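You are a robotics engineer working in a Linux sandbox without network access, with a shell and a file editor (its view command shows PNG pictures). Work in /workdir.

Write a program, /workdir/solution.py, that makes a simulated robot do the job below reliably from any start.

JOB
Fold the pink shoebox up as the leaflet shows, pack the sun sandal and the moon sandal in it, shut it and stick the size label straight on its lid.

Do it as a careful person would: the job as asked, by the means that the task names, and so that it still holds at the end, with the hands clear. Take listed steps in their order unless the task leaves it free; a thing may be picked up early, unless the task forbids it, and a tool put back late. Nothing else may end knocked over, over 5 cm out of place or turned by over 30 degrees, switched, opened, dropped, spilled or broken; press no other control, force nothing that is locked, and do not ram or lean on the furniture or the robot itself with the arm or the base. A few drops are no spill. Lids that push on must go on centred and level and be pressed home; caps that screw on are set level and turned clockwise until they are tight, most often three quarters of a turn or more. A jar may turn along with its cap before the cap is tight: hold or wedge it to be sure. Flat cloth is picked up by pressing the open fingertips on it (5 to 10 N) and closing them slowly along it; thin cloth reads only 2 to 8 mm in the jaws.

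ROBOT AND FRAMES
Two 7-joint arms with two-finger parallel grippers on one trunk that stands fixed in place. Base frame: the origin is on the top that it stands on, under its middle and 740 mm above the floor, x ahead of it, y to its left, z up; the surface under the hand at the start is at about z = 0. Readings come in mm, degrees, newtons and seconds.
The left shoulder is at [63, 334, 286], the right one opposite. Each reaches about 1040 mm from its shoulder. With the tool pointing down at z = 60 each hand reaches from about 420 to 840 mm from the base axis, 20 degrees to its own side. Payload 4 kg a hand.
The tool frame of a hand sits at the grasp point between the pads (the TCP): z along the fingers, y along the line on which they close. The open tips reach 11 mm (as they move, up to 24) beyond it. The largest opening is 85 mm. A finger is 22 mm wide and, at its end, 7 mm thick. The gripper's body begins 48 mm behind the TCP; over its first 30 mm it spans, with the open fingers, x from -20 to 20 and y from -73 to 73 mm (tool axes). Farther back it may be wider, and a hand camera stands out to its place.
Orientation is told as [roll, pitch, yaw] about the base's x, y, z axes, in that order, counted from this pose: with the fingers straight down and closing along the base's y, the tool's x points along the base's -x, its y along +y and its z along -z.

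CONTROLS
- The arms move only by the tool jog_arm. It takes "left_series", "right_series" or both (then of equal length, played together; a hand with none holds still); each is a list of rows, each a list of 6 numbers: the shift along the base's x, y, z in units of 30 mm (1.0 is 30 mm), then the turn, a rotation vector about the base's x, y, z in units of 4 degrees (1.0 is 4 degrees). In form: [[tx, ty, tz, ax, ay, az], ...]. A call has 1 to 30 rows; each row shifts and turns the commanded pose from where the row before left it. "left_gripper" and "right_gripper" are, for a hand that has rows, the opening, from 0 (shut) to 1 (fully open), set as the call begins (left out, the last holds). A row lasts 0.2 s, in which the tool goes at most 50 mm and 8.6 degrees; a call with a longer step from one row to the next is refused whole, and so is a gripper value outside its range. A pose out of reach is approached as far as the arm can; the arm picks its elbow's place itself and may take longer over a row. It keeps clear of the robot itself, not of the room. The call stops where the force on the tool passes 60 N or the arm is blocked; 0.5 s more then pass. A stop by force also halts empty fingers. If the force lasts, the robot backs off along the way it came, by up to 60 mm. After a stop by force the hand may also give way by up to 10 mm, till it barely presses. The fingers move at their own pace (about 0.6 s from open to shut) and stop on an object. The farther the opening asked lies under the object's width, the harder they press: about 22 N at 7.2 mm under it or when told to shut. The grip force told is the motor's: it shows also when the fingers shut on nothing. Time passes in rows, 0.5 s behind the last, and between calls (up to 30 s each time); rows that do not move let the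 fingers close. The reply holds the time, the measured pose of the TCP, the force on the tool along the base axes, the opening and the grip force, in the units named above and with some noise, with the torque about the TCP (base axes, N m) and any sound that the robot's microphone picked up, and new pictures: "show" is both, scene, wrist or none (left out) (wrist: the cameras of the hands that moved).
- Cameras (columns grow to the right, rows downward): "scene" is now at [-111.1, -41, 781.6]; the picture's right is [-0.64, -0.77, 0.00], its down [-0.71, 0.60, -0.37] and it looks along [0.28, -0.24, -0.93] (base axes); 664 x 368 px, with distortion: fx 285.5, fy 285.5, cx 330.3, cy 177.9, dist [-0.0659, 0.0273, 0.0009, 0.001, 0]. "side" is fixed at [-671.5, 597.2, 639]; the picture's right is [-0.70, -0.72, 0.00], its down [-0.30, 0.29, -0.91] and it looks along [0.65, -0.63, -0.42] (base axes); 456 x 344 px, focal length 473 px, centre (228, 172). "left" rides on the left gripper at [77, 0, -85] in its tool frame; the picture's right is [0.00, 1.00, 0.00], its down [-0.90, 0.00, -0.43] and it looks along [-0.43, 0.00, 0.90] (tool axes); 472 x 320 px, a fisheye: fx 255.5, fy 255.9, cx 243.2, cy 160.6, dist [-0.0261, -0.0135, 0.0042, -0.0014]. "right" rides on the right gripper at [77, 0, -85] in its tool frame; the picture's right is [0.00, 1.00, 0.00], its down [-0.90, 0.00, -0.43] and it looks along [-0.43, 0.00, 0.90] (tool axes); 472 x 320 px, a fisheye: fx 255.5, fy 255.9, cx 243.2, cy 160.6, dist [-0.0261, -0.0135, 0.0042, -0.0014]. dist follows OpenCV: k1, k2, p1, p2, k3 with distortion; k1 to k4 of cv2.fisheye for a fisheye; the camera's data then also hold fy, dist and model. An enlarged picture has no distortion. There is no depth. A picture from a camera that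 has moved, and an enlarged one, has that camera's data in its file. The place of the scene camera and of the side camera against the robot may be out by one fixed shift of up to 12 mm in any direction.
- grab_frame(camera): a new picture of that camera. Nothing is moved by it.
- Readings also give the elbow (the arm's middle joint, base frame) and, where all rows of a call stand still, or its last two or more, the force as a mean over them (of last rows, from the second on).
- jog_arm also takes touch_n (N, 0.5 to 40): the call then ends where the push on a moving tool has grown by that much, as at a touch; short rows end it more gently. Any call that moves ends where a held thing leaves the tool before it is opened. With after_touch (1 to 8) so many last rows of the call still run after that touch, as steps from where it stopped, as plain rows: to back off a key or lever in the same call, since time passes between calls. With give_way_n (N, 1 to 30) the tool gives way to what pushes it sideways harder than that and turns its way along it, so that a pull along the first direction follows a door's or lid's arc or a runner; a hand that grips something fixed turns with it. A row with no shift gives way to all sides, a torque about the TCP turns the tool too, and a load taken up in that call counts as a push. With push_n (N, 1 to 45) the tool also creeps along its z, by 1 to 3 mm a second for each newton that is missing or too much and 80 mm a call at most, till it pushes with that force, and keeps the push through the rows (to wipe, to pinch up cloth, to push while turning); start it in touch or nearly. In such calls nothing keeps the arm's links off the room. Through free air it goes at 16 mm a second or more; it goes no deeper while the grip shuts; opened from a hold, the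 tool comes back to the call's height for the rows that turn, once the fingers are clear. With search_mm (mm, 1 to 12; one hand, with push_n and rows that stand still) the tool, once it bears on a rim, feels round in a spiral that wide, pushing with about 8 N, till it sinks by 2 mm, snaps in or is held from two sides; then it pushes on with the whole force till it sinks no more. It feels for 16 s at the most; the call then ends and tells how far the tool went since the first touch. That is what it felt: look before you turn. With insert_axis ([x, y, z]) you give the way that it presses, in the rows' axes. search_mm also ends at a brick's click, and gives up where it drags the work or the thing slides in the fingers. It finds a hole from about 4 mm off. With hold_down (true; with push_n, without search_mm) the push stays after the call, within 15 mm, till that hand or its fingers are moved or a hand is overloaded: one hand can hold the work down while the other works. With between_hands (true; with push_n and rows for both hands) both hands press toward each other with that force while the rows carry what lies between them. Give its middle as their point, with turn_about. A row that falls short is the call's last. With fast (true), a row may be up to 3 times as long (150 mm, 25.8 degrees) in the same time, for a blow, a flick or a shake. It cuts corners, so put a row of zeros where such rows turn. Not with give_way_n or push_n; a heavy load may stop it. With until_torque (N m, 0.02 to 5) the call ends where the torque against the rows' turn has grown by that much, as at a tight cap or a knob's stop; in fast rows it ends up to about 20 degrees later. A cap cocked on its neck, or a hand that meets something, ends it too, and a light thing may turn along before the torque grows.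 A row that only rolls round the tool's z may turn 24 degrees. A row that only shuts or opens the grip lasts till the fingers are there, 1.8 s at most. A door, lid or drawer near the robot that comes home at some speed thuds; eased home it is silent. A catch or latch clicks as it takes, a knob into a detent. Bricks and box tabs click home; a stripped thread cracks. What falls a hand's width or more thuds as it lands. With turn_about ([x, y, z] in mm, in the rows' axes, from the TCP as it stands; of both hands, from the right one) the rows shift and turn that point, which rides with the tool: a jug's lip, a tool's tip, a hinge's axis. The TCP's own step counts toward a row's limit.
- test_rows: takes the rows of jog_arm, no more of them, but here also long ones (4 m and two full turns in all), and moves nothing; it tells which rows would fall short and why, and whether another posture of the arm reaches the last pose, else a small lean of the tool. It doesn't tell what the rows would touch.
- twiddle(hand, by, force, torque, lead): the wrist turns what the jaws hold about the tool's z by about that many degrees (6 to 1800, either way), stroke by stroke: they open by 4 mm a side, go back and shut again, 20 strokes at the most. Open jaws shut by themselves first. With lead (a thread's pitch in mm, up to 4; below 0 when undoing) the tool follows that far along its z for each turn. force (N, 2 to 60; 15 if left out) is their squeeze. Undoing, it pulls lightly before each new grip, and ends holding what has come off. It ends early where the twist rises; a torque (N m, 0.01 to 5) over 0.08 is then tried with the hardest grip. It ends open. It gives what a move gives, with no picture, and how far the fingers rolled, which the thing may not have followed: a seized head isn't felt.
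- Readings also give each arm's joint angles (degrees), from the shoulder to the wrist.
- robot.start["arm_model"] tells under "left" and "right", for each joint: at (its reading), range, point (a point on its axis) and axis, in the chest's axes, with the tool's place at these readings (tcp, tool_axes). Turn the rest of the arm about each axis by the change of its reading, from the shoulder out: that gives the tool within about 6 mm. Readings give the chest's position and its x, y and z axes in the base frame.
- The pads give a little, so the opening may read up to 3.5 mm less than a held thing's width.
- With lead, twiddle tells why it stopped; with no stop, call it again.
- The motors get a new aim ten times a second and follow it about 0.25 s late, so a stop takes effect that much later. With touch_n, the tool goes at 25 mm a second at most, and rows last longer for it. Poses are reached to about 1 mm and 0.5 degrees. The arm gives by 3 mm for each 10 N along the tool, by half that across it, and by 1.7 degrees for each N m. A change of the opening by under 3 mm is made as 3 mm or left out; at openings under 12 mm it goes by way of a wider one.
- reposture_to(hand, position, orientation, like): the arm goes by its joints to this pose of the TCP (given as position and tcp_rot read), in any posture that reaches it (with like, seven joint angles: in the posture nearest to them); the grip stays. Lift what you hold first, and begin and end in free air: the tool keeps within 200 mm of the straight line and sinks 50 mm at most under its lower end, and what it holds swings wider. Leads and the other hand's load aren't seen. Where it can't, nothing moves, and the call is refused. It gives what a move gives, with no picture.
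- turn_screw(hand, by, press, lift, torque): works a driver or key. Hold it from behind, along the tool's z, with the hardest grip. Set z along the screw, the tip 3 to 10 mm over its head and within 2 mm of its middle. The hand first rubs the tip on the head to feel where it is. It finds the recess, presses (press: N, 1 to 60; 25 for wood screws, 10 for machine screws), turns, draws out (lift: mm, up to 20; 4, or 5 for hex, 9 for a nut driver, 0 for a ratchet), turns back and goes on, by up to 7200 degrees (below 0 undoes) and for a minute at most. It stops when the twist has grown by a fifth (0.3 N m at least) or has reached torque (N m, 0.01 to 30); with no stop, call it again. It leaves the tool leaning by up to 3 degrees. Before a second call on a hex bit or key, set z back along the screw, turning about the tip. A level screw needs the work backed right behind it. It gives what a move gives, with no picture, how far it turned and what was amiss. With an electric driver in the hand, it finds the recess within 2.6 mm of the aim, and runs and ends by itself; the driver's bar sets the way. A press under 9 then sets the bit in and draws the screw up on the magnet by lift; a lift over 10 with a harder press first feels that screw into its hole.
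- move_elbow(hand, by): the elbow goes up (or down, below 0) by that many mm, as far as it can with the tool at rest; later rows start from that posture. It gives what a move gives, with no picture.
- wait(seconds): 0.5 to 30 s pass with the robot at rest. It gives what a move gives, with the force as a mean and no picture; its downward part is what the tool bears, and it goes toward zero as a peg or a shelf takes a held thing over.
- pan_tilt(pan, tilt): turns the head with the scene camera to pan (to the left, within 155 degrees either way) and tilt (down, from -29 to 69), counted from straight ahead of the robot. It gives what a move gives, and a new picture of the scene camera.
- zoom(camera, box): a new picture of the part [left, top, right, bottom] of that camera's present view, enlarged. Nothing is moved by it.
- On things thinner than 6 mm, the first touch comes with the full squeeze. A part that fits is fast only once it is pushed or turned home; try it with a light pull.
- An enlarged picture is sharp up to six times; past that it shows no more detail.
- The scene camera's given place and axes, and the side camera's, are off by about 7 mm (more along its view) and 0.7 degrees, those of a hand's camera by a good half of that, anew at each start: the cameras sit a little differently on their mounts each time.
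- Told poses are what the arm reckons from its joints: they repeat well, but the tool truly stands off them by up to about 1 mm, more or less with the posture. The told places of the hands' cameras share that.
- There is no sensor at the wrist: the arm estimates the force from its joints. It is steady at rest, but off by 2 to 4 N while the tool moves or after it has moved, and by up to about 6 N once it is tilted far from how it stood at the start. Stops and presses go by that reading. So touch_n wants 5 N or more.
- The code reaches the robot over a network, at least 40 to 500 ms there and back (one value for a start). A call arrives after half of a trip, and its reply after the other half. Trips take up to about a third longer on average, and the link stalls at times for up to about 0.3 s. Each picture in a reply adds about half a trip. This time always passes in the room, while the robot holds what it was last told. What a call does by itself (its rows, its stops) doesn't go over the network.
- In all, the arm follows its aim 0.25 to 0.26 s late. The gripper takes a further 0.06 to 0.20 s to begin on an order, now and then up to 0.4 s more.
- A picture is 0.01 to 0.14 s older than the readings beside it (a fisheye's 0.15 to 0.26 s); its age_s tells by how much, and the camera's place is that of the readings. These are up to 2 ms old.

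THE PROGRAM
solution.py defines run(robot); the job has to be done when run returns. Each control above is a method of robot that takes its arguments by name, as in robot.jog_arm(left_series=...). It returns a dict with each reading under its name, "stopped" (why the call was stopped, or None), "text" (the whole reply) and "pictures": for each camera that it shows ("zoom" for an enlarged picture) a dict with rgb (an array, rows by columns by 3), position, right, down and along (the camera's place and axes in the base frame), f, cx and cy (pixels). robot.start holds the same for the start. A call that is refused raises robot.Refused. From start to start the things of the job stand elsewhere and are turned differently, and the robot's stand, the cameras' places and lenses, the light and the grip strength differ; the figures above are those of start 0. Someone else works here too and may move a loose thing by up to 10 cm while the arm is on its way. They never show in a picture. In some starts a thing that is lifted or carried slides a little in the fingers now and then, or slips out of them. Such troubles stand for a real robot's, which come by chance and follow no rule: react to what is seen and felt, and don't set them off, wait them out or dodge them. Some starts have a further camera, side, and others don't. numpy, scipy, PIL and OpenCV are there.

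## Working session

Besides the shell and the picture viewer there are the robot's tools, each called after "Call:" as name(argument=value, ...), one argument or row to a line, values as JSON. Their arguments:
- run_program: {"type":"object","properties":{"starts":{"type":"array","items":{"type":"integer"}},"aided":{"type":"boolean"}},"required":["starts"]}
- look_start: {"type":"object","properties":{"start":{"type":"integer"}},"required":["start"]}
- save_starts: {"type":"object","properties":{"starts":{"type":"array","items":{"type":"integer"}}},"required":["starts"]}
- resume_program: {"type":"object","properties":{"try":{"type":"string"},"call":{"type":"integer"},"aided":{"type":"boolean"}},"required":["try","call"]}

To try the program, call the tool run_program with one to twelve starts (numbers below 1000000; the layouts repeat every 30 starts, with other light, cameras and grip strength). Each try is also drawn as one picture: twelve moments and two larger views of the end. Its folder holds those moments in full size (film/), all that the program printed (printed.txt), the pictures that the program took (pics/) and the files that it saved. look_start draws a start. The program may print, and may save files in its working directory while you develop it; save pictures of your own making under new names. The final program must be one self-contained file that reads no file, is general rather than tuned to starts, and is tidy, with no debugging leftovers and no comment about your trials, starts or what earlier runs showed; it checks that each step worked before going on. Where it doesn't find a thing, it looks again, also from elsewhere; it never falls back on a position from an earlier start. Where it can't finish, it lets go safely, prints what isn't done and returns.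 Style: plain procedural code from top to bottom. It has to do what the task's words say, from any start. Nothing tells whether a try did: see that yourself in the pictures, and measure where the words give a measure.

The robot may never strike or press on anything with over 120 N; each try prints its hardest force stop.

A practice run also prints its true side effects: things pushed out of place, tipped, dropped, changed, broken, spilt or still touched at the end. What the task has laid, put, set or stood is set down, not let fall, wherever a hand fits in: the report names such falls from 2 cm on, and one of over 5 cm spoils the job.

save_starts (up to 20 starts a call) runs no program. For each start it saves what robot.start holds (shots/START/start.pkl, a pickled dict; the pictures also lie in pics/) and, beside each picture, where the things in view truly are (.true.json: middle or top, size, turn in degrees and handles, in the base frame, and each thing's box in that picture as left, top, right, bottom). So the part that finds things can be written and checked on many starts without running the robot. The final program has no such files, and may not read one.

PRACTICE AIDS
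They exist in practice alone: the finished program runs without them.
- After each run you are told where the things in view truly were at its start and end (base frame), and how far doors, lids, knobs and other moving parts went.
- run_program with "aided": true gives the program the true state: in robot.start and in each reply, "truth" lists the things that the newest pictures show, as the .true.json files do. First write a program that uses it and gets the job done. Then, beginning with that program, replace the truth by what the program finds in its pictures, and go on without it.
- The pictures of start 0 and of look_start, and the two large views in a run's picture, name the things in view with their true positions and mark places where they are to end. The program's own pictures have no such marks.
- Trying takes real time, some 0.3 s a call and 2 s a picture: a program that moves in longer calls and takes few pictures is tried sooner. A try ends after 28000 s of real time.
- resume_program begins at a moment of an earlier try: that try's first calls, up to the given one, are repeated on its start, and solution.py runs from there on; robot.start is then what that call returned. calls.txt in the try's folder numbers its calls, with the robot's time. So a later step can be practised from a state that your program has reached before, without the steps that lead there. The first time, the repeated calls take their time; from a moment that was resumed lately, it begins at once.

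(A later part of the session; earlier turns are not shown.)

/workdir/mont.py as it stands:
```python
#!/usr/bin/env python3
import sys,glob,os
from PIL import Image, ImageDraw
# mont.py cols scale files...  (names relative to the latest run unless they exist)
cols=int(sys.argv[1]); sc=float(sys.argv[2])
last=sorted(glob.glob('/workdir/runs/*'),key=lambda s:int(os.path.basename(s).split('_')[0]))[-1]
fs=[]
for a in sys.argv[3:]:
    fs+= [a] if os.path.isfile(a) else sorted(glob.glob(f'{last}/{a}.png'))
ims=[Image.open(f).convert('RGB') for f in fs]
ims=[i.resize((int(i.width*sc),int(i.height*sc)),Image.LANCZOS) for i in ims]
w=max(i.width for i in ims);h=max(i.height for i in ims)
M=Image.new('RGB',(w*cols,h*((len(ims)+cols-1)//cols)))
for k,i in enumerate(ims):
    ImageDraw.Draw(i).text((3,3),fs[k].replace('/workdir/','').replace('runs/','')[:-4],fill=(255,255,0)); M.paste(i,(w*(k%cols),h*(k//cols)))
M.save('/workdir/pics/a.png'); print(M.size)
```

```bash
cd /workdir; cmp solution.py dev/final_088.py && echo same; ls runs | tail -15; ls runs/088_start180 runs/088_start180/film; wc -l solution.py
```

```text
same
084_start168
085_start168
086_start168
087_start168
088_start159
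088_start180
088_start181
088_start182
088_start183
088_start184
088_start185
088_start186
088_start187
088_start188
088_start189
runs/088_start180:
calls.txt
film
film.png
pics
printed.txt
solution.py

runs/088_start180/film:
00_0s.png
01_31s.png
02_66s.png
03_144s.png
04_223s.png
05_356s.png
06_499s.png
07_691s.png
08_846s.png
09_1047s.png
10_1226s.png
11_1442s.png
2599 solution.py
```

```bash
cd /workdir; for s in 180 181 183 184; do echo == $s; cat runs/088_start$s/printed.txt | tail -30; done
```

```text
== 180
== 181
== 183
Trying again: the box does not come to a place where the hands can work on it.
== 184
```

View /workdir/runs/088_start180/film.png

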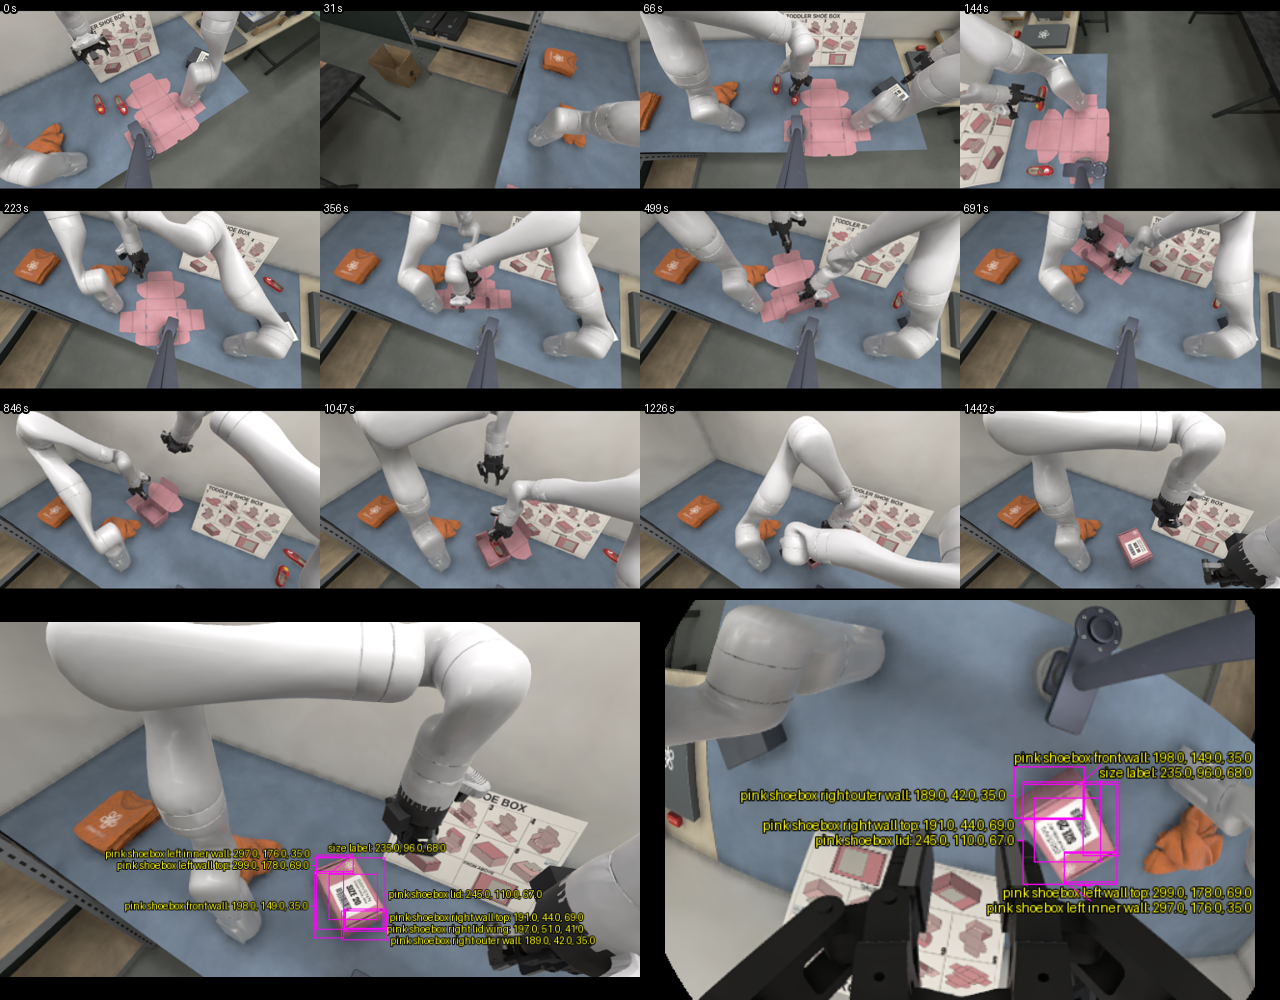

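View /workdir/runs/088_start181/film.png

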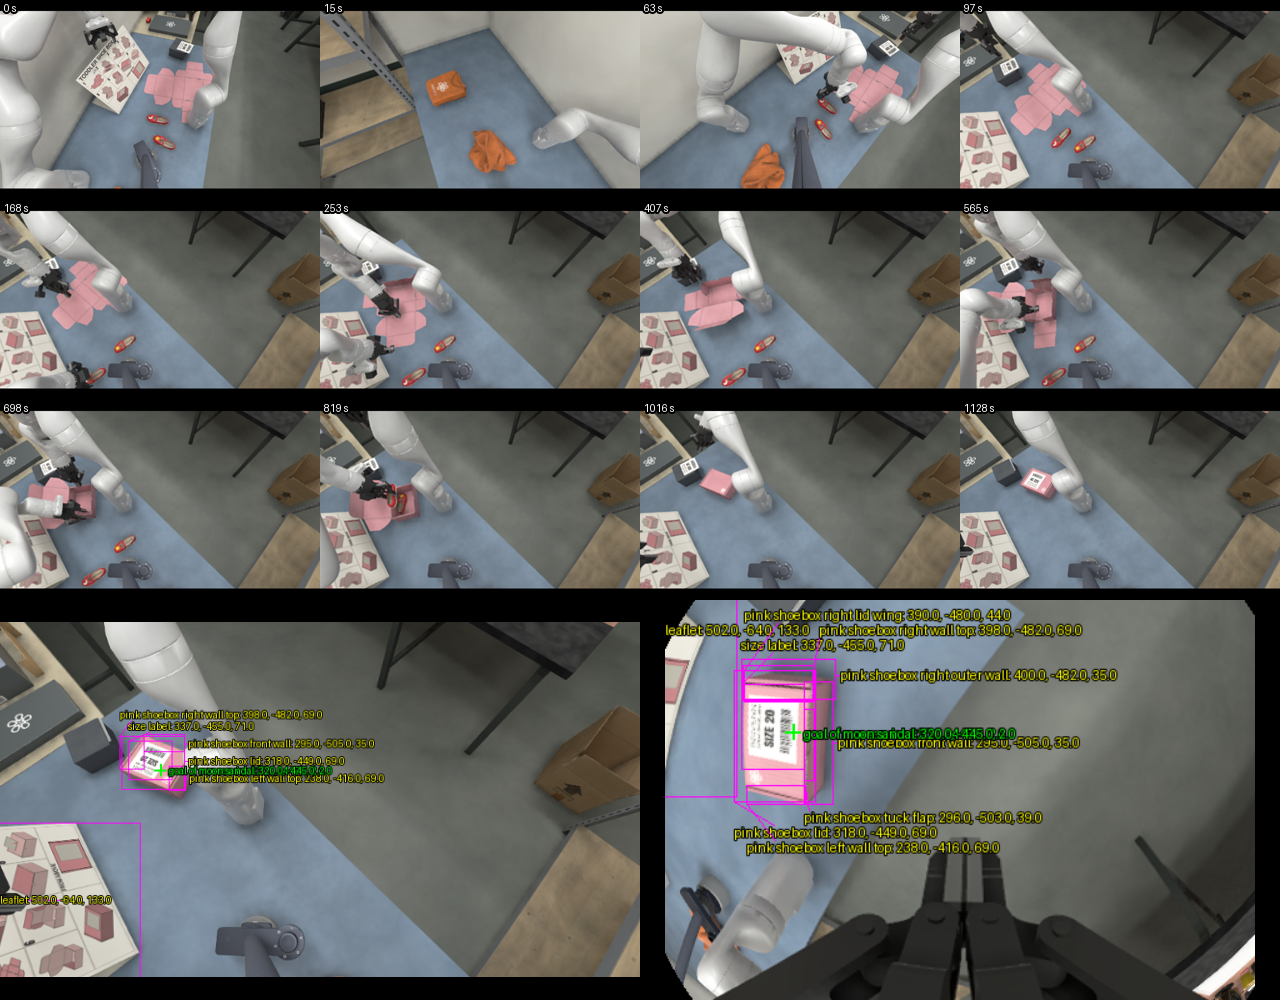

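```bash
cd /workdir; ls runs/088_start180/pics | grep png | tail -60 | tr '\n' ' '; echo; grep -n "zoom\|grab_frame" runs/088_start180/calls.txt | tail -60 | cut -c1-150
```

```text
487_right.png 488_zoom.png 495_left.png 496_right.png 497_zoom.png 506_left.png 507_right.png 508_zoom.png 509_right.png 514_right.png 524_left.png 525_right.png 526_zoom.png 538_left.png 539_right.png 540_zoom.png 549_left.png 550_right.png 551_zoom.png 555_left.png 556_right.png 557_zoom.png 567_left.png 568_right.png 569_zoom.png 571_left.png 572_right.png 573_zoom.png 579_left.png 580_right.png 581_zoom.png 585_left.png 586_right.png 587_zoom.png 602_left.png 603_right.png 604_zoom.png 608_left.png 609_right.png 610_zoom.png 616_left.png 617_right.png 618_zoom.png 621_right.png 623_right.png 634_left.png 635_right.png 636_zoom.png 637_left.png 660_left.png 661_right.png 662_zoom.png 665_right.png 666_zoom.png 669_left.png 670_right.png 671_zoom.png 702_left.png 703_right.png 704_zoom.png 
440:440 1016.0 s grab_frame
441:441 1016.5 s zoom
448:448 1034.0 s grab_frame
449:449 1034.5 s grab_frame
450:450 1035.0 s zoom
458:458 1047.8 s grab_frame
459:459 1048.2 s grab_frame
460:460 1048.8 s zoom
461:461 1049.5 s grab_frame
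466:466 1062.2 s grab_frame
476:476 1085.7 s grab_frame
477:477 1086.2 s grab_frame
478:478 1086.7 s zoom
489:489 1113.0 s grab_frame
490:490 1113.5 s grab_frame
491:491 1114.0 s zoom
500:500 1137.5 s grab_frame
501:501 1138.0 s grab_frame
502:502 1138.5 s zoom
506:506 1150.0 s grab_frame
507:507 1150.5 s grab_frame
508:508 1151.0 s zoom
517:517 1174.7 s grab_frame
518:518 1175.2 s grab_frame
519:519 1175.7 s zoom
521:521 1184.8 s grab_frame
522:522 1185.3 s grab_frame
523:523 1185.9 s zoom
529:529 1204.1 s grab_frame
530:530 1204.6 s grab_frame
531:531 1205.0 s zoom
535:535 1214.7 s grab_frame
536:536 1215.2 s grab_frame
537:537 1215.7 s zoom
551:551 1239.6 s grab_frame
552:552 1240.1 s grab_frame
553:553 1240.6 s zoom
557:557 1251.5 s grab_frame
558:558 1252.0 s grab_frame
559:559 1252.6 s zoom
565:565 1263.9 s grab_frame
566:566 1264.5 s grab_frame
567:567 1265.0 s zoom
570:570 1276.1 s grab_frame
572:572 1283.8 s grab_frame
582:582 1312.0 s grab_frame
583:583 1312.5 s grab_frame
584:584 1313.0 s zoom
585:585 1313.6 s grab_frame
607:607 1366.7 s grab_frame
608:608 1367.2 s grab_frame
609:609 1367.7 s zoom
612:612 1373.8 s grab_frame
613:613 1374.3 s zoom
616:616 1381.2 s grab_frame
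617:617 1381.7 s grab_frame
618:618 1382.2 s zoom
648:648 1436.0 s grab_frame
649:649 1436.5 s grab_frame
650:650 1437.0 s zoom
```

```bash
cd /workdir; cat src/g_main.py
```

```text
# ---------------------------------------------------------------- the job

def tasks_left():
    """What has still to be done by how far the box has come, in order. A task is a job's maker and its arguments."""
    folds = WORLD['folds']
    ears_in = {wall: max(folds[wall + ' ear', side] for side in (1, -1)) > 30 for wall in ('front', 'back')}
    if folds['front'] < 84 and not ears_in['front']:
        yield front_wall_job,
    if folds['back'] < 52 and not ears_in['back']:
        yield tuck_lift_job if folds['tuck'] < 58 and folds['back'] < 10 else back_wall_job,
    for side, wall in itertools.product((1, -1), ('front', 'back')):
        if folds['outer', side] < 25 and folds[wall + ' ear', side] < 62:
            yield ear_job, wall, side
    for side in (1, -1):
        if folds['outer', side] < 80:
            yield side_crease_job if folds['outer', side] < 25 else side_roll_job, side
    if not folds['sun sandal']:
        yield pack_job, 'sun sandal'
    if not folds['moon sandal']:
        yield (pack_job, 'moon sandal') if folds['nudged'] else (nudge_job,)
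    for side in (1, -1):
        if folds['wing', side] < 80 and folds['lid'] < 0:
            yield wing_job, side
    if folds['lid'] < 86:
        yield raise_lid_job if folds['lid'] < 0 else tuck_in_job if folds['lid'] < 58 else press_lid_job,
    if not folds['rubbed']:
        yield rub_job if folds['labelled'] else label_job,


def next_task():
    return next(tasks_left(), None)


def coming_jobs():
    """The jobs that are left, each as it will be if those before it go well."""
    folds, jobs = dict(WORLD['folds']), []
    while next_task():
        job = job_for(next_task())
        jobs.append({**job, 'ways': roomy(job['ways'], job['card']), 'holds': roomy(job['holds'] or [], job['swept'])})
        WORLD['folds'].update(job['after'])
    WORLD['folds'] = folds
    return jobs[:1] + [job for job in jobs[1:] if job['ways']]


def work():
    """Do one task after another; what is next follows each time from how the box is seen to be."""
    tries, troubles = {}, 0
    while task := next_task():
        tries[task] = tries.get(task, 0) + 1
        if tries[task] > 8:
            raise RuntimeError('a step does not come off, however often it is tried')
        try:
            WORLD['leeway'] = min(5 + 2 * troubles, 10)
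            if troubles:
                look_round()
            jobs = coming_jobs()
            jobs[0]['do'](jobs[0]['task'], jobs[0]['ways'] and settle_box(jobs[0]['task'], jobs))
            troubles = 0
        except (RuntimeError, WORLD['robot'].Refused) as trouble:
            print(f'Trying again: {trouble}.')
            WORLD['aim'], troubles = {hand: tool_pose(hand) for hand in HANDS}, troubles + 1


def clear_hands():
    """Set down what is still held and take both hands well away from the work."""
    for hand in HANDS:
        WORLD['aim'][hand] = pose = tool_pose(hand)
        if len(WORLD['load'][hand]):
            move(hand, [(pose[0] * (1, 1, 0), pose[1])], 5, touch_n=8)
            WORLD['load'][hand] = NOTHING
            set_opening(hand, 60)
            move(hand, [pose], 15)
    for pair in itertools.product(*(rests(hand)[1:4] for hand in HANDS)):
        legs = itinerary({rest['hand']: rest['joints'] for rest in pair})
        if legs is not None and all(reposture(*part) for part in legs):
            return


def begin(robot):
    WORLD.update(robot=robot, load=dict.fromkeys(HANDS, NOTHING), solids={}, things={}, plan={}, tints={}, poster=[],
                 folds=dict.fromkeys([*PANELS, *SANDALS, 'nudged', 'labelled', 'rubbed'], 0.0), clicks=0, fuss=0,
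                 peel=None, fallen=set(), lanes=ORIGIN, leeway=5,
                 mounts={camera: np.zeros(6) for camera in ('scene',) + HANDS}, random=np.random.default_rng(0))
    WORLD['label spot'] = LABEL_SPOT
    note(robot.start)
    WORLD['aim'] = {hand: tool_pose(hand) for hand in HANDS}


def run(robot):
    begin(robot)
    try:
        survey()
        work()
    except (RuntimeError, robot.Refused) as trouble:
        steps = (' '.join([maker.__name__[:-4].replace('_', ' '), *map(str, details)]) for maker, *details in tasks_left())
        print(f'Stopped: {trouble}. Not done: {", ".join(steps)}.')
    if 'table' in WORLD:
        clear_hands()
```

```bash
cd /workdir; P=runs/088_start180/pics; ./mont.py 3 0.8 $P/508_zoom.png $P/526_zoom.png $P/540_zoom.png $P/524_left.png $P/525_right.png $P/538_left.png
```

```text
(1593, 592)
```

View /workdir/pics/a.png

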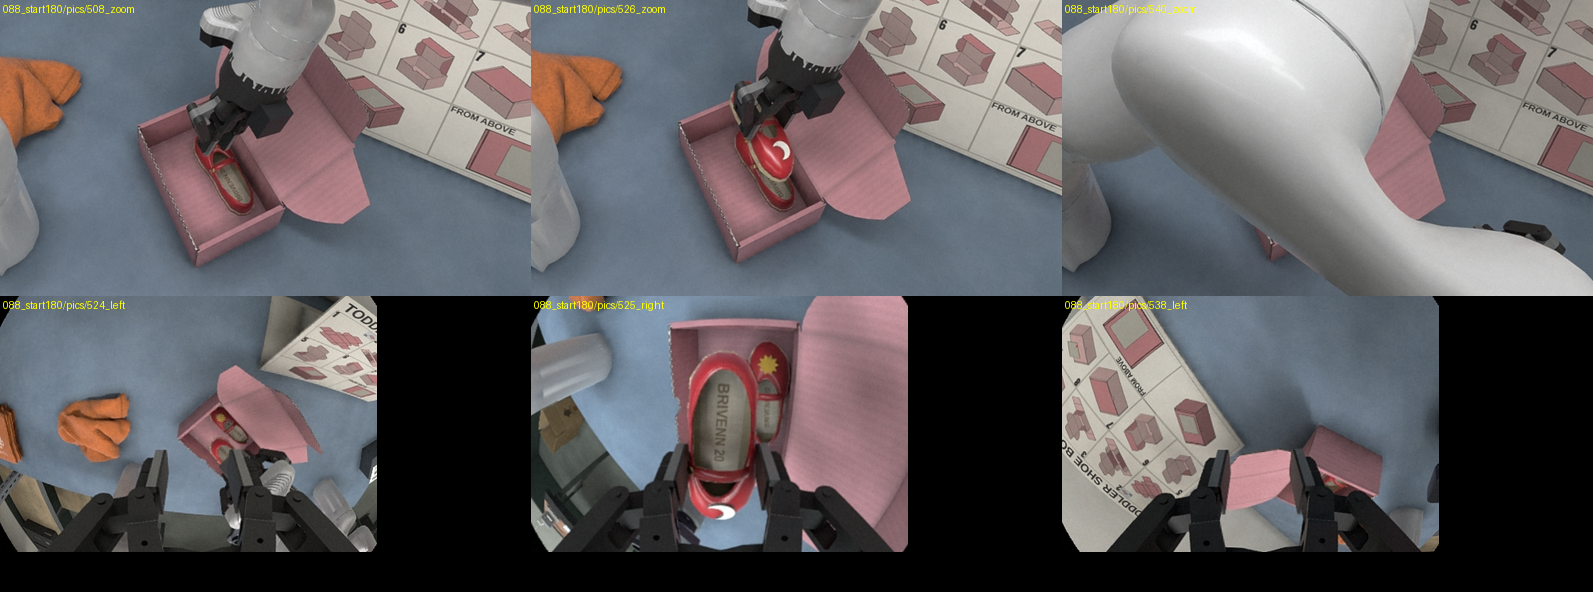

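```bash
cd /workdir; cat src/d_fold.py
```

```text
# ---------------------------------------------------------------- strokes on the box

def leg(poses, step=25.0, opening=None, rest=0.0, bear=None, then=None, limit=None):
    """A part of a stroke: poses to go through, mm a row, the opening set at its start, seconds held at its end."""
    return {'poses': poses, 'step': step, 'opening': opening, 'rest': rest, 'bear': bear, 'then': then, 'limit': limit}


def stroke(acts, cost=0.0, **details):
    """A way made of acts, each a list of legs; the two hands take turns, act by act."""
    legs = [part for act in acts for part in act]
    poses = [pose for part in legs for pose in part['poses']]
    return way(poses, max(part['opening'] or 0 for part in legs), cost, acts=acts, **details)


def sprung(angle):
    """The angle that a crease springs back to after it has been held at this one."""
    return angle * (0.4 + 0.00145 * abs(angle))


def standing_on(point, axes):
    """The pose in which the shut fingertips just touch a level surface at a point."""
    return tip_at(point + Z * (np.abs(axes[2, :2]) @ (11, 6.5)), axes)


def hold_ways(spots, push=None, tilts=(0, 15, -15, 28, -28, 40, -40)):
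    """Ways to press the card down at one of the spots; the fingers are stiffest against a push along their x."""
    ways, stances = [], [*itertools.product(range(0, 360, 30), tilts, [0]),
                         *itertools.product(range(0, 360, 90), tilts[:3], (15, -15, 28, -28))]
    for (rank, spot), (spin, tilt, lean) in itertools.product(enumerate(spots), stances):
        axes = turn(Z, spin) @ turn(Y, tilt) @ turn(X, lean) @ DOWN
        pose = standing_on(vec(*spot, CARD)[:3], axes)
        askew = 0 if push is None else abs(axes[:, 1] @ push)
        acts = [[leg([backed(pose, 90), shifted(pose, 3 * Z)], opening=0, then=hold_down)],
                [leg([], then=partial(let_up, by=35)), leg([shifted(pose, 28 * Z), backed(shifted(pose, 28 * Z), 75)])]]
        ways.append(stroke(acts, 3 * rank + abs(tilt) / 8 + abs(lean) / 3 + 12 * askew, touch=len(spot) > 2, tag=(spot, spin, tilt, lean)))
    return ways


def press_down(hand, force, **options):
    for _ in range(4):
        still = {f'{hand}_series': [[0] * 6] * 8}
        if not note(WORLD['robot'].jog_arm(**still, push_n=force, insert_axis=[0, 0, -1], **options))['stopped']:
            break
    WORLD['aim'][hand] = tool_pose(hand)


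def let_up(hand, by):
    """Rise after a press, by more than the arm has given under it."""
    move(hand, [shifted(WORLD['aim'][hand], by * Z)], 10)
    WORLD['aim'][hand] = tool_pose(hand)


def press_once(hand, force, opening=None):
    press_down(hand, force)
    if opening:
        set_opening(hand, opening)
    let_up(hand, 12 + 0.7 * force)


def set_tabs(out, hand):
    """Press on the wall's top with the palm, each time a little elsewhere, until the tabs click into their slots."""
    clicks, pose = WORLD['clicks'], WORLD['aim'][hand]
    for outward in (1.5, 3, 0, 4.5):
        move(hand, [shifted(pose, WORLD['box'][1] @ out * outward)], 8)
        set_opening(hand, 7.5)
        pause(0.5)
        press_once(hand, 42, 13)
        if WORLD['clicks'] > clicks:
            break


def hold_down(hand):
    press_down(hand, 18, hold_down=True)


def jammed(hand):
    """Whether the pinched card has refused to go along with the hand."""
    return np.linalg.norm(tool_pose(hand)[0] - WORLD['aim'][hand][0]) > 5 or reading(hand, 'opening') > 4.5


def bear_on(hand, toward, idle):
    """Push on until the fingers bear firmly on the card's edge. Returns how much farther that took them."""
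    extra = np.zeros(3)
    while np.linalg.norm(extra) < 9:
        lack = 11 - (idle - reading(hand, 'contact_force')) @ toward
        if lack < 1:
            break
        step = min(4.0, 0.7 * lack + 0.5) * toward
        move(hand, [shifted(WORLD['aim'][hand], step)], 5)
        extra += step
    return extra


def run_legs(hand, legs, frame):
    """Go through some legs that are given in a frame. Returns whether the hand got to their end."""
    extra = np.zeros(3)
    for part in legs:
        idle = reading(hand, 'contact_force')
        poses = [shifted(compose(frame, pose), extra * np.clip(2 - k / 4, 0, 1)) for k, pose in enumerate(part['poses'])]
        if move(hand, poses, part['step'], part['opening'], **({'touch_n': part['limit']} if part['limit'] else {})):
            return False
        extra = np.zeros(3) if part['bear'] is None else bear_on(hand, WORLD['box'][1] @ part['bear'], idle)
        if part['rest']:
            pause(part['rest'])
        if part['then'] and part['then'](hand):
            return False
    return True


def draw_back(hand):
    """Let go of the card and take the hand off it."""
    WORLD['aim'][hand] = tool_pose(hand)
    set_opening(hand, max(25.0, float(reading(hand, 'opening'))))
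    move(hand, [shifted(backed(tool_pose(hand), 80), 15 * Z)], 10)


def play(work, holder):
    """Let the two hands take turns at their acts; if one is stopped, both let go."""
    for held, worked in itertools.zip_longest(holder.get('acts', []), work['acts'], fillvalue=[]):
        if not (run_legs(holder['hand'], held, WORLD['box']) and run_legs(work['hand'], worked, WORLD['box'])):
            for w in (work, holder):
                if 'acts' in w:
                    draw_back(w['hand'])
            break
    WORLD['aim'] = {hand: tool_pose(hand) for hand in HANDS}


def perform(task, found):
    """Get ready, look again, do the task if the box is still as it was, and look at what came of it."""
    work, holder = get_ready(found)
    if look_at_box() > 15 or next_task() != task:
        return
    job = job_for(task)
    for w, ways in ((work, job['ways']), (holder, job['holds'])):
        if ways:
            w['acts'] = ways[w['number']]['acts']
    play(work, holder)
    look_at_box(job['after'], 8)


def line_up(ways, helps=None):
    """Bring a laden hand to the start of one of some ways on the box, and anew if the box is then seen elsewhere."""
    for _ in range(3):
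        helped = pairings(ways, helps, WORLD['box'], [])[:3] if helps else []
        work, _ = get_ready(helped + pairings(ways, None, WORLD['box'], []))
        if look_at_box() < 15:
            return work
    raise RuntimeError('the box does not stay in its place')


def job_for(task):
    return {**task[0](*task[1:]), 'task': task, 'folds': dict(WORLD['folds'])}


def job_of(ways, holds, after, touched=(), passing=()):
    """A piece of work: its ways, the ways to hold the box for it, and the card that each hand has to avoid.
    It is barred where the box keeps the hands from a thing that they need for it."""
    swept = box_solids() + [solid for folds in passing for solid in box_solids(folds, set(PANELS) - set(touched))]
    for number, w in [*enumerate(ways), *enumerate(holds or [])]:
        w['number'] = number
    return {'do': perform, 'ways': ways, 'holds': holds, 'after': after, 'card': box_solids(but=touched), 'swept': swept,
            'spread': box_points([{}, after, *passing]), 'barred': False}


def pusher(push, spin, tilt=0.0, lean=0.0):
    """Axes for shut fingers that push along a level direction with their narrow side, tips ahead by tilt."""
    across = np.cross(Z, push)
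    return turn(push, lean) @ tool_axes(sin(tilt) * push - cos(tilt) * Z, spin * across)


def edge_at(point, axes, push):
    """The pose that puts the lowest spot of the fingertips' leading edge at a point."""
    return tip_at(point + Z * 6.5 * abs(axes[2, 1]), axes, x=11 * np.sign(axes[:, 0] @ push))


def arc_point(hinge, out, radius, angle):
    return hinge + radius * (cos(angle) * out + sin(angle) * Z)


def pry_legs(hinge, out, axes, length, angle, seconds, overhang=0.0):
    """Bear on a flat flap's edge, take it up to an angle, hold it there and ease it back."""
    def at(points):
        return [edge_at(point, axes, -out) for point in points]

    start = hinge + (length + 12) * out
    arc = [arc_point(hinge, out, length - np.interp(a, (0, 30, 90), (6, 8, 16)), a) - Z for a in np.r_[0:angle:10, angle]]
    back = [arc_point(hinge, out, length - 14, a) for a in np.linspace(angle, sprung(angle) - 12, 4)[1:]]
    away = back[-1] + 22 * out
    return [leg(at([start + overhang * out + 85 * Z, start + overhang * out + 7 * Z, start + 7 * Z]), opening=0),
            leg(at([start - Z, arc[0]]), 5, bear=-out), leg(at(arc[1:]), 6, rest=seconds),
            leg(at(back + [away, away + (85 - away[2]) * Z]), 15)]


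def pry_ways(hinges, out, turns):
    ways = []
    for hinge, spin, lean in itertools.product(hinges, (1, -1), (0, 12, -12, 25, -25)):
        axes = pusher(-out, spin, lean=lean)
        legs = [part for ahead, *arc in turns for part in pry_legs(hinge + ahead * out, out, axes, *arc)]
        ways.append(stroke([legs], abs(lean), tag=(spin, lean)))
    return ways


def pinch_on(name, folds, spot, out, spin, lean=0.0):
    """The pose, in the box's frame, in which the fingertips pinch a panel at a spot of the flat blank."""
    axes = turn(Z, lean) @ tool_axes(-out, spin * Z)
    return compose(panel_poses({**WORLD['folds'], **folds})[name], tip_at(vec(*spot, CARD / 2), axes))


LID = ('lid', 'tuck', ('wing', 1), ('wing', -1))


def front_wall_job(angle=163):
    ways = pry_ways([vec(u, -WALL_V, 0) for u in (35, -35)], -Y, [(0, 67.6, angle, 8)])
    moving = ('front', ('front ear', 1), ('front ear', -1))
    after = {'front': sprung(angle) - 8, moving[1]: -28, moving[2]: -28}
    return job_of(ways, hold_ways([(0, 35), (0, 20)], Y), after, moving, [{'front': angle}])


def tuck_lift_job(angle=142):
    ways = pry_ways([vec(0, TUCK_V, 0)], Y, [(0, TUCK_END - TUCK_V, angle, 2)])
    return job_of(ways, hold_ways([(0, 150), (0, 170)], Y), {'tuck': sprung(angle)}, ['tuck'], [{'tuck': angle}])


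def back_wall_job(angle=143):
    """Lead the lid by its tuck flap: start the wall's crease, bend the lid back into a tent, and push the wall over."""
    ways, start, spot = [], WORLD['folds']['tuck'], (0, TUCK_V + 14)
    for spin, lean, low, high in itertools.product((1, -1), (0, 15, -15, 30, -30), (48, 58), (85, 73)):
        def at(path):
            return [pinch_on('tuck', {'back': back, 'lid': slope - back, 'tuck': stand - slope}, spot, Y, spin, lean)
                    for back, slope, stand in path]

        grip = [pinch_on('tuck', {}, spot, Y, spin, lean)]
        lowered = [(max(a, 15), a, low + 0.7 * max(0, a - 30)) for a in (65, 50, 38, 26, 15, 6, -3)]
        end = at([(120, 45, high), (sprung(angle) - 10, 32, 85)])
        legs = [leg([backed(grip[0], 90)] + grip, opening=34), leg(grip, opening=0),
                leg(at([(a, a, start + (88 - start) * a / 82) for a in (20, 32, 44, 56, 69, 82)]), 15, rest=3),
                leg(at(lowered + [(30, -11, low), (48, -19, low)]), 12, then=jammed),
                leg(at([(65, -10, 70), (90, 15, 80), (120, 40, high), (angle, 52, high)]), 10, rest=5),
                leg(end, 12), leg(end[-1:], opening=45), leg([backed(end[-1], 85)])]
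        ways.append(stroke([legs], (abs(lean) + low - 48 + 85 - high) / 2, tag=(spin, lean, low, high)))
    moving = LID + ('back', ('back ear', 1), ('back ear', -1))
    after = {'back': sprung(angle) - 19, 'lid': -50, 'tuck': 42}
    holds = hold_ways([(0, -15), (0, -21), (0, -10)], Y, (0, 8, -8, 15, -15))
    return job_of(ways, holds, after, moving, [{'back': angle, 'lid': 52 - angle, 'tuck': 30}])


def ear_job(wall, side, angle=148):
    name, end = (wall + ' ear', side), 1 if wall == 'back' else -1
    ways, start = [], WORLD['folds'][name]
    for spin, lean in itertools.product((1, -1), (0, 15, -15, 30, -30)):
        def at(angles):
            return [pinch_on(name, {name: a, wall: 88}, (side * 120, end * 104), end * Y, spin, lean) for a in angles]

        grip = shifted(*at([start]), 56 * end * (cos(WORLD['folds'][wall]) - cos(88)) * Y)
        back = at(np.linspace(angle, sprung(angle), 4)[1:])
        legs = [leg([backed(grip, 60), grip], opening=30), leg([grip], opening=0),
                leg(at(np.r_[start:angle:15, angle]), 12, rest=3), leg(back, 12),
                leg(back[-1:], opening=30), leg([backed(back[-1], 60)])]
        ways.append(stroke([legs], abs(lean) / 2, tag=(spin, lean)))
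    return job_of(ways, hold_ways([(-side * 45, 0), (-side * 125, 0)]), {name: sprung(angle)}, [name], [{name: angle}])


def side_of(side):
    return [(name, side) for name in ('outer', 'rim', 'inner')]


def squared_by(side):
    """The folds that a finished side holds at a right angle."""
    return side_of(side) + ['front', 'back', ('front ear', side), ('back ear', side)]


def side_crease_job(side):
    """Start the creases of a side: first the two at the wall's top, then the one at its foot."""
    roll = INNER_U - SIDE_U
    turns = [(roll, INNER_END - SIDE_U - roll, 130, 1.5), (0, roll + 1, 86, 2, 45)]
    ways = pry_ways([vec(side * SIDE_U, 0, 0)], side * X, turns)
    return job_of(ways, hold_ways([(-side * 38, 0), (-side * 22, 0)], X), dict(zip(side_of(side), (45, 0, 58))), side_of(side),
                  [dict(zip(side_of(side), (90, 0, 58)))])


def ear_holds(side):
    """Ways to hold the box by a back ear so that the back wall stands upright."""
    name, ways = ('back ear', side), []
    for spin, lean in itertools.product((1, -1), (0, 15, -15, 30, -30)):
        grip, held = (pinch_on(name, folds, (side * 116, 100), Y, spin, lean) for folds in ({}, {'back': 91}))
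        ways.append(stroke([[leg([backed(grip, 60), grip], opening=30), leg([grip], opening=0), leg([held], 8)],
                            [leg([held], opening=30), leg([backed(held, 60)])]], abs(lean) / 3, tag=(spin, lean)))
    return ways


def side_roll_job(side):
    """One finger stands the outer wall up while the other turns the inner wall down; the palm sets the tabs."""
    ways, out, start = [], side * X, WORLD['folds']['outer', side]
    for spin, lean, slant, end in itertools.product((1, -1), (0, 12, -12, 24, -24), (42, 36), (1, -1)):
        def at(point, tilt, lean, opening, below=0):
            """The outer finger's pad lies on a point and reaches so far beyond it."""
            axes = tool_axes(-sin(tilt) * out - cos(tilt) * Z, spin * out)
            return tip_at(point + below * axes[:, 2], axes @ turn(Y, spin * side * lean), opening, y=spin * opening / 2)

        def astride(height, opening):
            return at(hinge + (1 if opening > 8 else 1.4) * out + height * Z, 0, 30 * end, opening)

        hinge = vec(side * SIDE_U, 22 * end, 0)
        arc = [at(arc_point(hinge + gap * out, out, 73.5, a), slant, lean, 30, 10)
               for a, gap in zip(np.linspace(start, 90, 5), (13, 10, 8, 7, 7))]
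        upright = [at(hinge + out + height * Z, tilt, lean + (30 * end - lean) * (1 - tilt / slant), 30)
                   for tilt, height in ((30, 64), (20, 62), (10, 60), (0, 58))]
        legs = [leg([backed(arc[0], 70), arc[0]], 12, opening=30), leg(arc + upright + [astride(34, 30)], 8, limit=35),
                leg([astride(30, 13), astride(22, 13), astride(19, 7.5)], 10, opening=13, then=partial(set_tabs, out)),
                leg([astride(110, 7.5)], 12, opening=30)]
        ways.append(stroke([legs], abs(lean) / 2 + 42 - slant, tag=(spin, lean, slant, end)))
    holds = ear_holds(-side) if WORLD['folds']['outer', -side] < 80 else hold_ways([(-side * 86, 0, 69.7)], X)
    return job_of(ways, holds, dict.fromkeys(squared_by(side), 90), side_of(side), [dict(zip(side_of(side), (90, 0, 90)))])


def tuck_holds(side):
    """Ways to hold the lid, and the box with it, by the tuck flap."""
    ways = []
    for u, spin, lean, bend in itertools.product((45, 15), (1, -1), (0, 15, -15, 30, -30, 45, -45), (0, 15, -15)):
        grip = pinch_on('tuck', {}, (side * u, TUCK_END - 25), Y, spin, lean)
        grip = compose(swung(place(grip, Z * tip_reach(0)), X, bend), grip)
        ways.append(stroke([[leg([backed(grip, 70), grip], opening=45), leg([grip], opening=0)],
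                            [leg([grip], opening=45), leg([backed(grip, 70)])]],
                           abs(lean) / 4 + abs(bend) + (45 - u) / 10, tag=(u, spin, lean, bend)))
    return ways


def wing_job(side, angle=162):
    """Hook a finger under a wing and take it over, while the other hand holds the lid."""
    name, out, ways = ('wing', side), side * X, []
    lid, start = panel_poses(WORLD['folds'])['lid'], WORLD['folds']['wing', side]
    hinge = vec(side * WING_U, 200, CARD / 2)
    for spin, lean, tilt in itertools.product((1, -1), (30, 15, 45, 0), (38, 30)):
        def at(path):
            poses = []
            for radius, a in path:
                axes = pusher(-out, spin, np.interp(a, (60, 160), (tilt, 15))) @ turn(X, -spin * side * lean)
                poses.append(compose(lid, tip_at(arc_point(hinge, out, radius, a), axes, x=11 * np.sign(axes[:, 0] @ -out))))
            return poses

        under = at([(75, start - 20), (51, start - 24)])
        back = at([(48, a) for a in np.linspace(angle, sprung(angle) - 20, 5)[1:]])
        legs = [leg([backed(under[0], 70)] + under, opening=0),
                leg(at([(48, a) for a in np.r_[start - 10:angle:15, angle]]), 8, rest=5),
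                leg(back + [backed(back[-1], 60)], 15)]
        ways.append(stroke([legs], abs(lean - 25) / 3 + 38 - tilt, tag=(spin, lean, tilt)))
    return job_of(ways, tuck_holds(-side), {name: sprung(angle) - 6}, [name], [{name: 90}, {name: angle}])


def touching(point, normal, axes, leading):
    """The pose in which shut fingertips rest on a surface, with their edge that faces one way over a point."""
    corners = np.array([(x, y, 0) for x in (11, -11) for y in (6.5, -6.5)]) @ axes.T
    edge = axes[:, :2] @ ((11, 6.5) * np.clip(4 * leading @ axes[:, :2], -1, 1))
    return tip_at(point - edge - normal * ((corners - edge) @ normal).min(), axes)


def on_back(name, spot, folds, axes, leading, off=0.0):
    """The pose in which the fingertips touch the outer face of a panel."""
    panel = panel_poses({**WORLD['folds'], **folds})[name]
    return touching(place(panel, (*spot, -off)), -panel[1][:, 2], axes, leading)


def raise_lid_job():
    """A finger behind the tuck flap brings the lid up and forward."""
    ways, lid, tuck = [], WORLD['folds']['lid'], WORLD['folds']['tuck']
    for spin, lean, tilt in itertools.product((1, -1), (0, 15, -15, 30, -30), (20, 35)):
        def at(a, off=0.0):
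            axes = pusher(-Y, spin, tilt - np.interp(a, (-50, 0), (0, 20)), lean)
            return on_back('tuck', (0, TUCK_V + 35), {'lid': a, 'tuck': tuck + min(20, (a - lid) / 2)}, axes, -Y, off)

        legs = [leg([backed(at(lid, 18), 60), at(lid, 18)], opening=0),
                leg([at(a) for a in np.linspace(lid, 56, 9)], 10, rest=3),
                leg([at(40), at(25), at(12, 8), backed(at(12, 8), 40)], 12)]
        ways.append(stroke([legs], abs(lean) / 2 + (tilt - 20) / 5, tag=(spin, lean, tilt)))
    return job_of(ways, None, {'lid': 20, 'tuck': tuck}, LID)


def back_stops():
    """Ways to set the open fingers behind the back wall, so that the box cannot slide away."""
    ways = []
    for spin, lean, tilt in itertools.product((1, -1), (0, 20, -20, 40, -40), (10, 25, 45)):
        axes = pusher(-Y, spin, tilt, lean)
        stop = tip_at(vec(0, WALL_V + 1, 54 - 25 * sin(abs(lean))), axes, 50, x=11 * np.sign(axes[:, 0] @ -Y))
        near = shifted(stop, 15 * Y)
        acts = [[leg([backed(near, 80), near], opening=50), leg([stop], 6)], [leg([near, backed(near, 80)])]]
        ways.append(stroke(acts, abs(lean) / 3 + tilt / 8, tag=(spin, lean, tilt)))
    return ways


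def tuck_in_job():
    """A finger on the tuck flap's back curls it under the lid and leads it in behind the front wall."""
    ways, lid, tuck = [], WORLD['folds']['lid'], WORLD['folds']['tuck']
    for spin, lean, tilt in itertools.product((1, -1), (0, 20, -20, 40, -40), (15, 30, 45)):
        def at(lid, tuck, off=0.0):
            edge = 1 if lid + tuck > 90 + tilt else -1
            return on_back('tuck', (0, TUCK_V + 33 - 11 * edge), {'lid': lid, 'tuck': tuck},
                           pusher(Y, spin, tilt, lean), edge * Y, off)

        ahead = min(lid + 24, 68)
        path = [(lid, tuck), (ahead, tuck + 10), (ahead, max(tuck + 12, 72)),
                (42, 98), (40, 122), (52, 122), (62, 118), (71, 107)]
        legs = [leg([backed(at(lid, tuck, 15), 70), at(lid, tuck, 15)], opening=0)] + [leg([at(*angles)], 6) for angles in path]
        legs += [leg([at(71, 107, 20), backed(at(71, 107, 20), 70)], 10)]
        ways.append(stroke([legs], abs(lean) / 3 + abs(tilt - 20) / 5, tag=(spin, lean, tilt)))
    return job_of(ways, back_stops(), {'lid': 68, 'tuck': 100}, LID)


def press_lid_job():
    ways = []
    for spin, tilt in itertools.product(range(0, 360, 45), (0, 15, -15, 30, -30)):
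        arc = [on_back('lid', (0, TUCK_V - 22), {'lid': a}, turn(Z, spin) @ turn(Y, tilt) @ DOWN, 0 * Y)
               for a in np.linspace(min(WORLD['folds']['lid'], 80) - 10, 88, 4)]
        legs = [leg([backed(arc[0], 40), arc[0]], opening=0), leg(arc, 5, then=partial(press_once, force=15)),
                leg([backed(arc[0], 40)], 15)]
        ways.append(stroke([legs], abs(tilt) / 2, tag=(spin, tilt)))
    return job_of(ways, None, {'lid': 90, 'tuck': 90}, LID)
```

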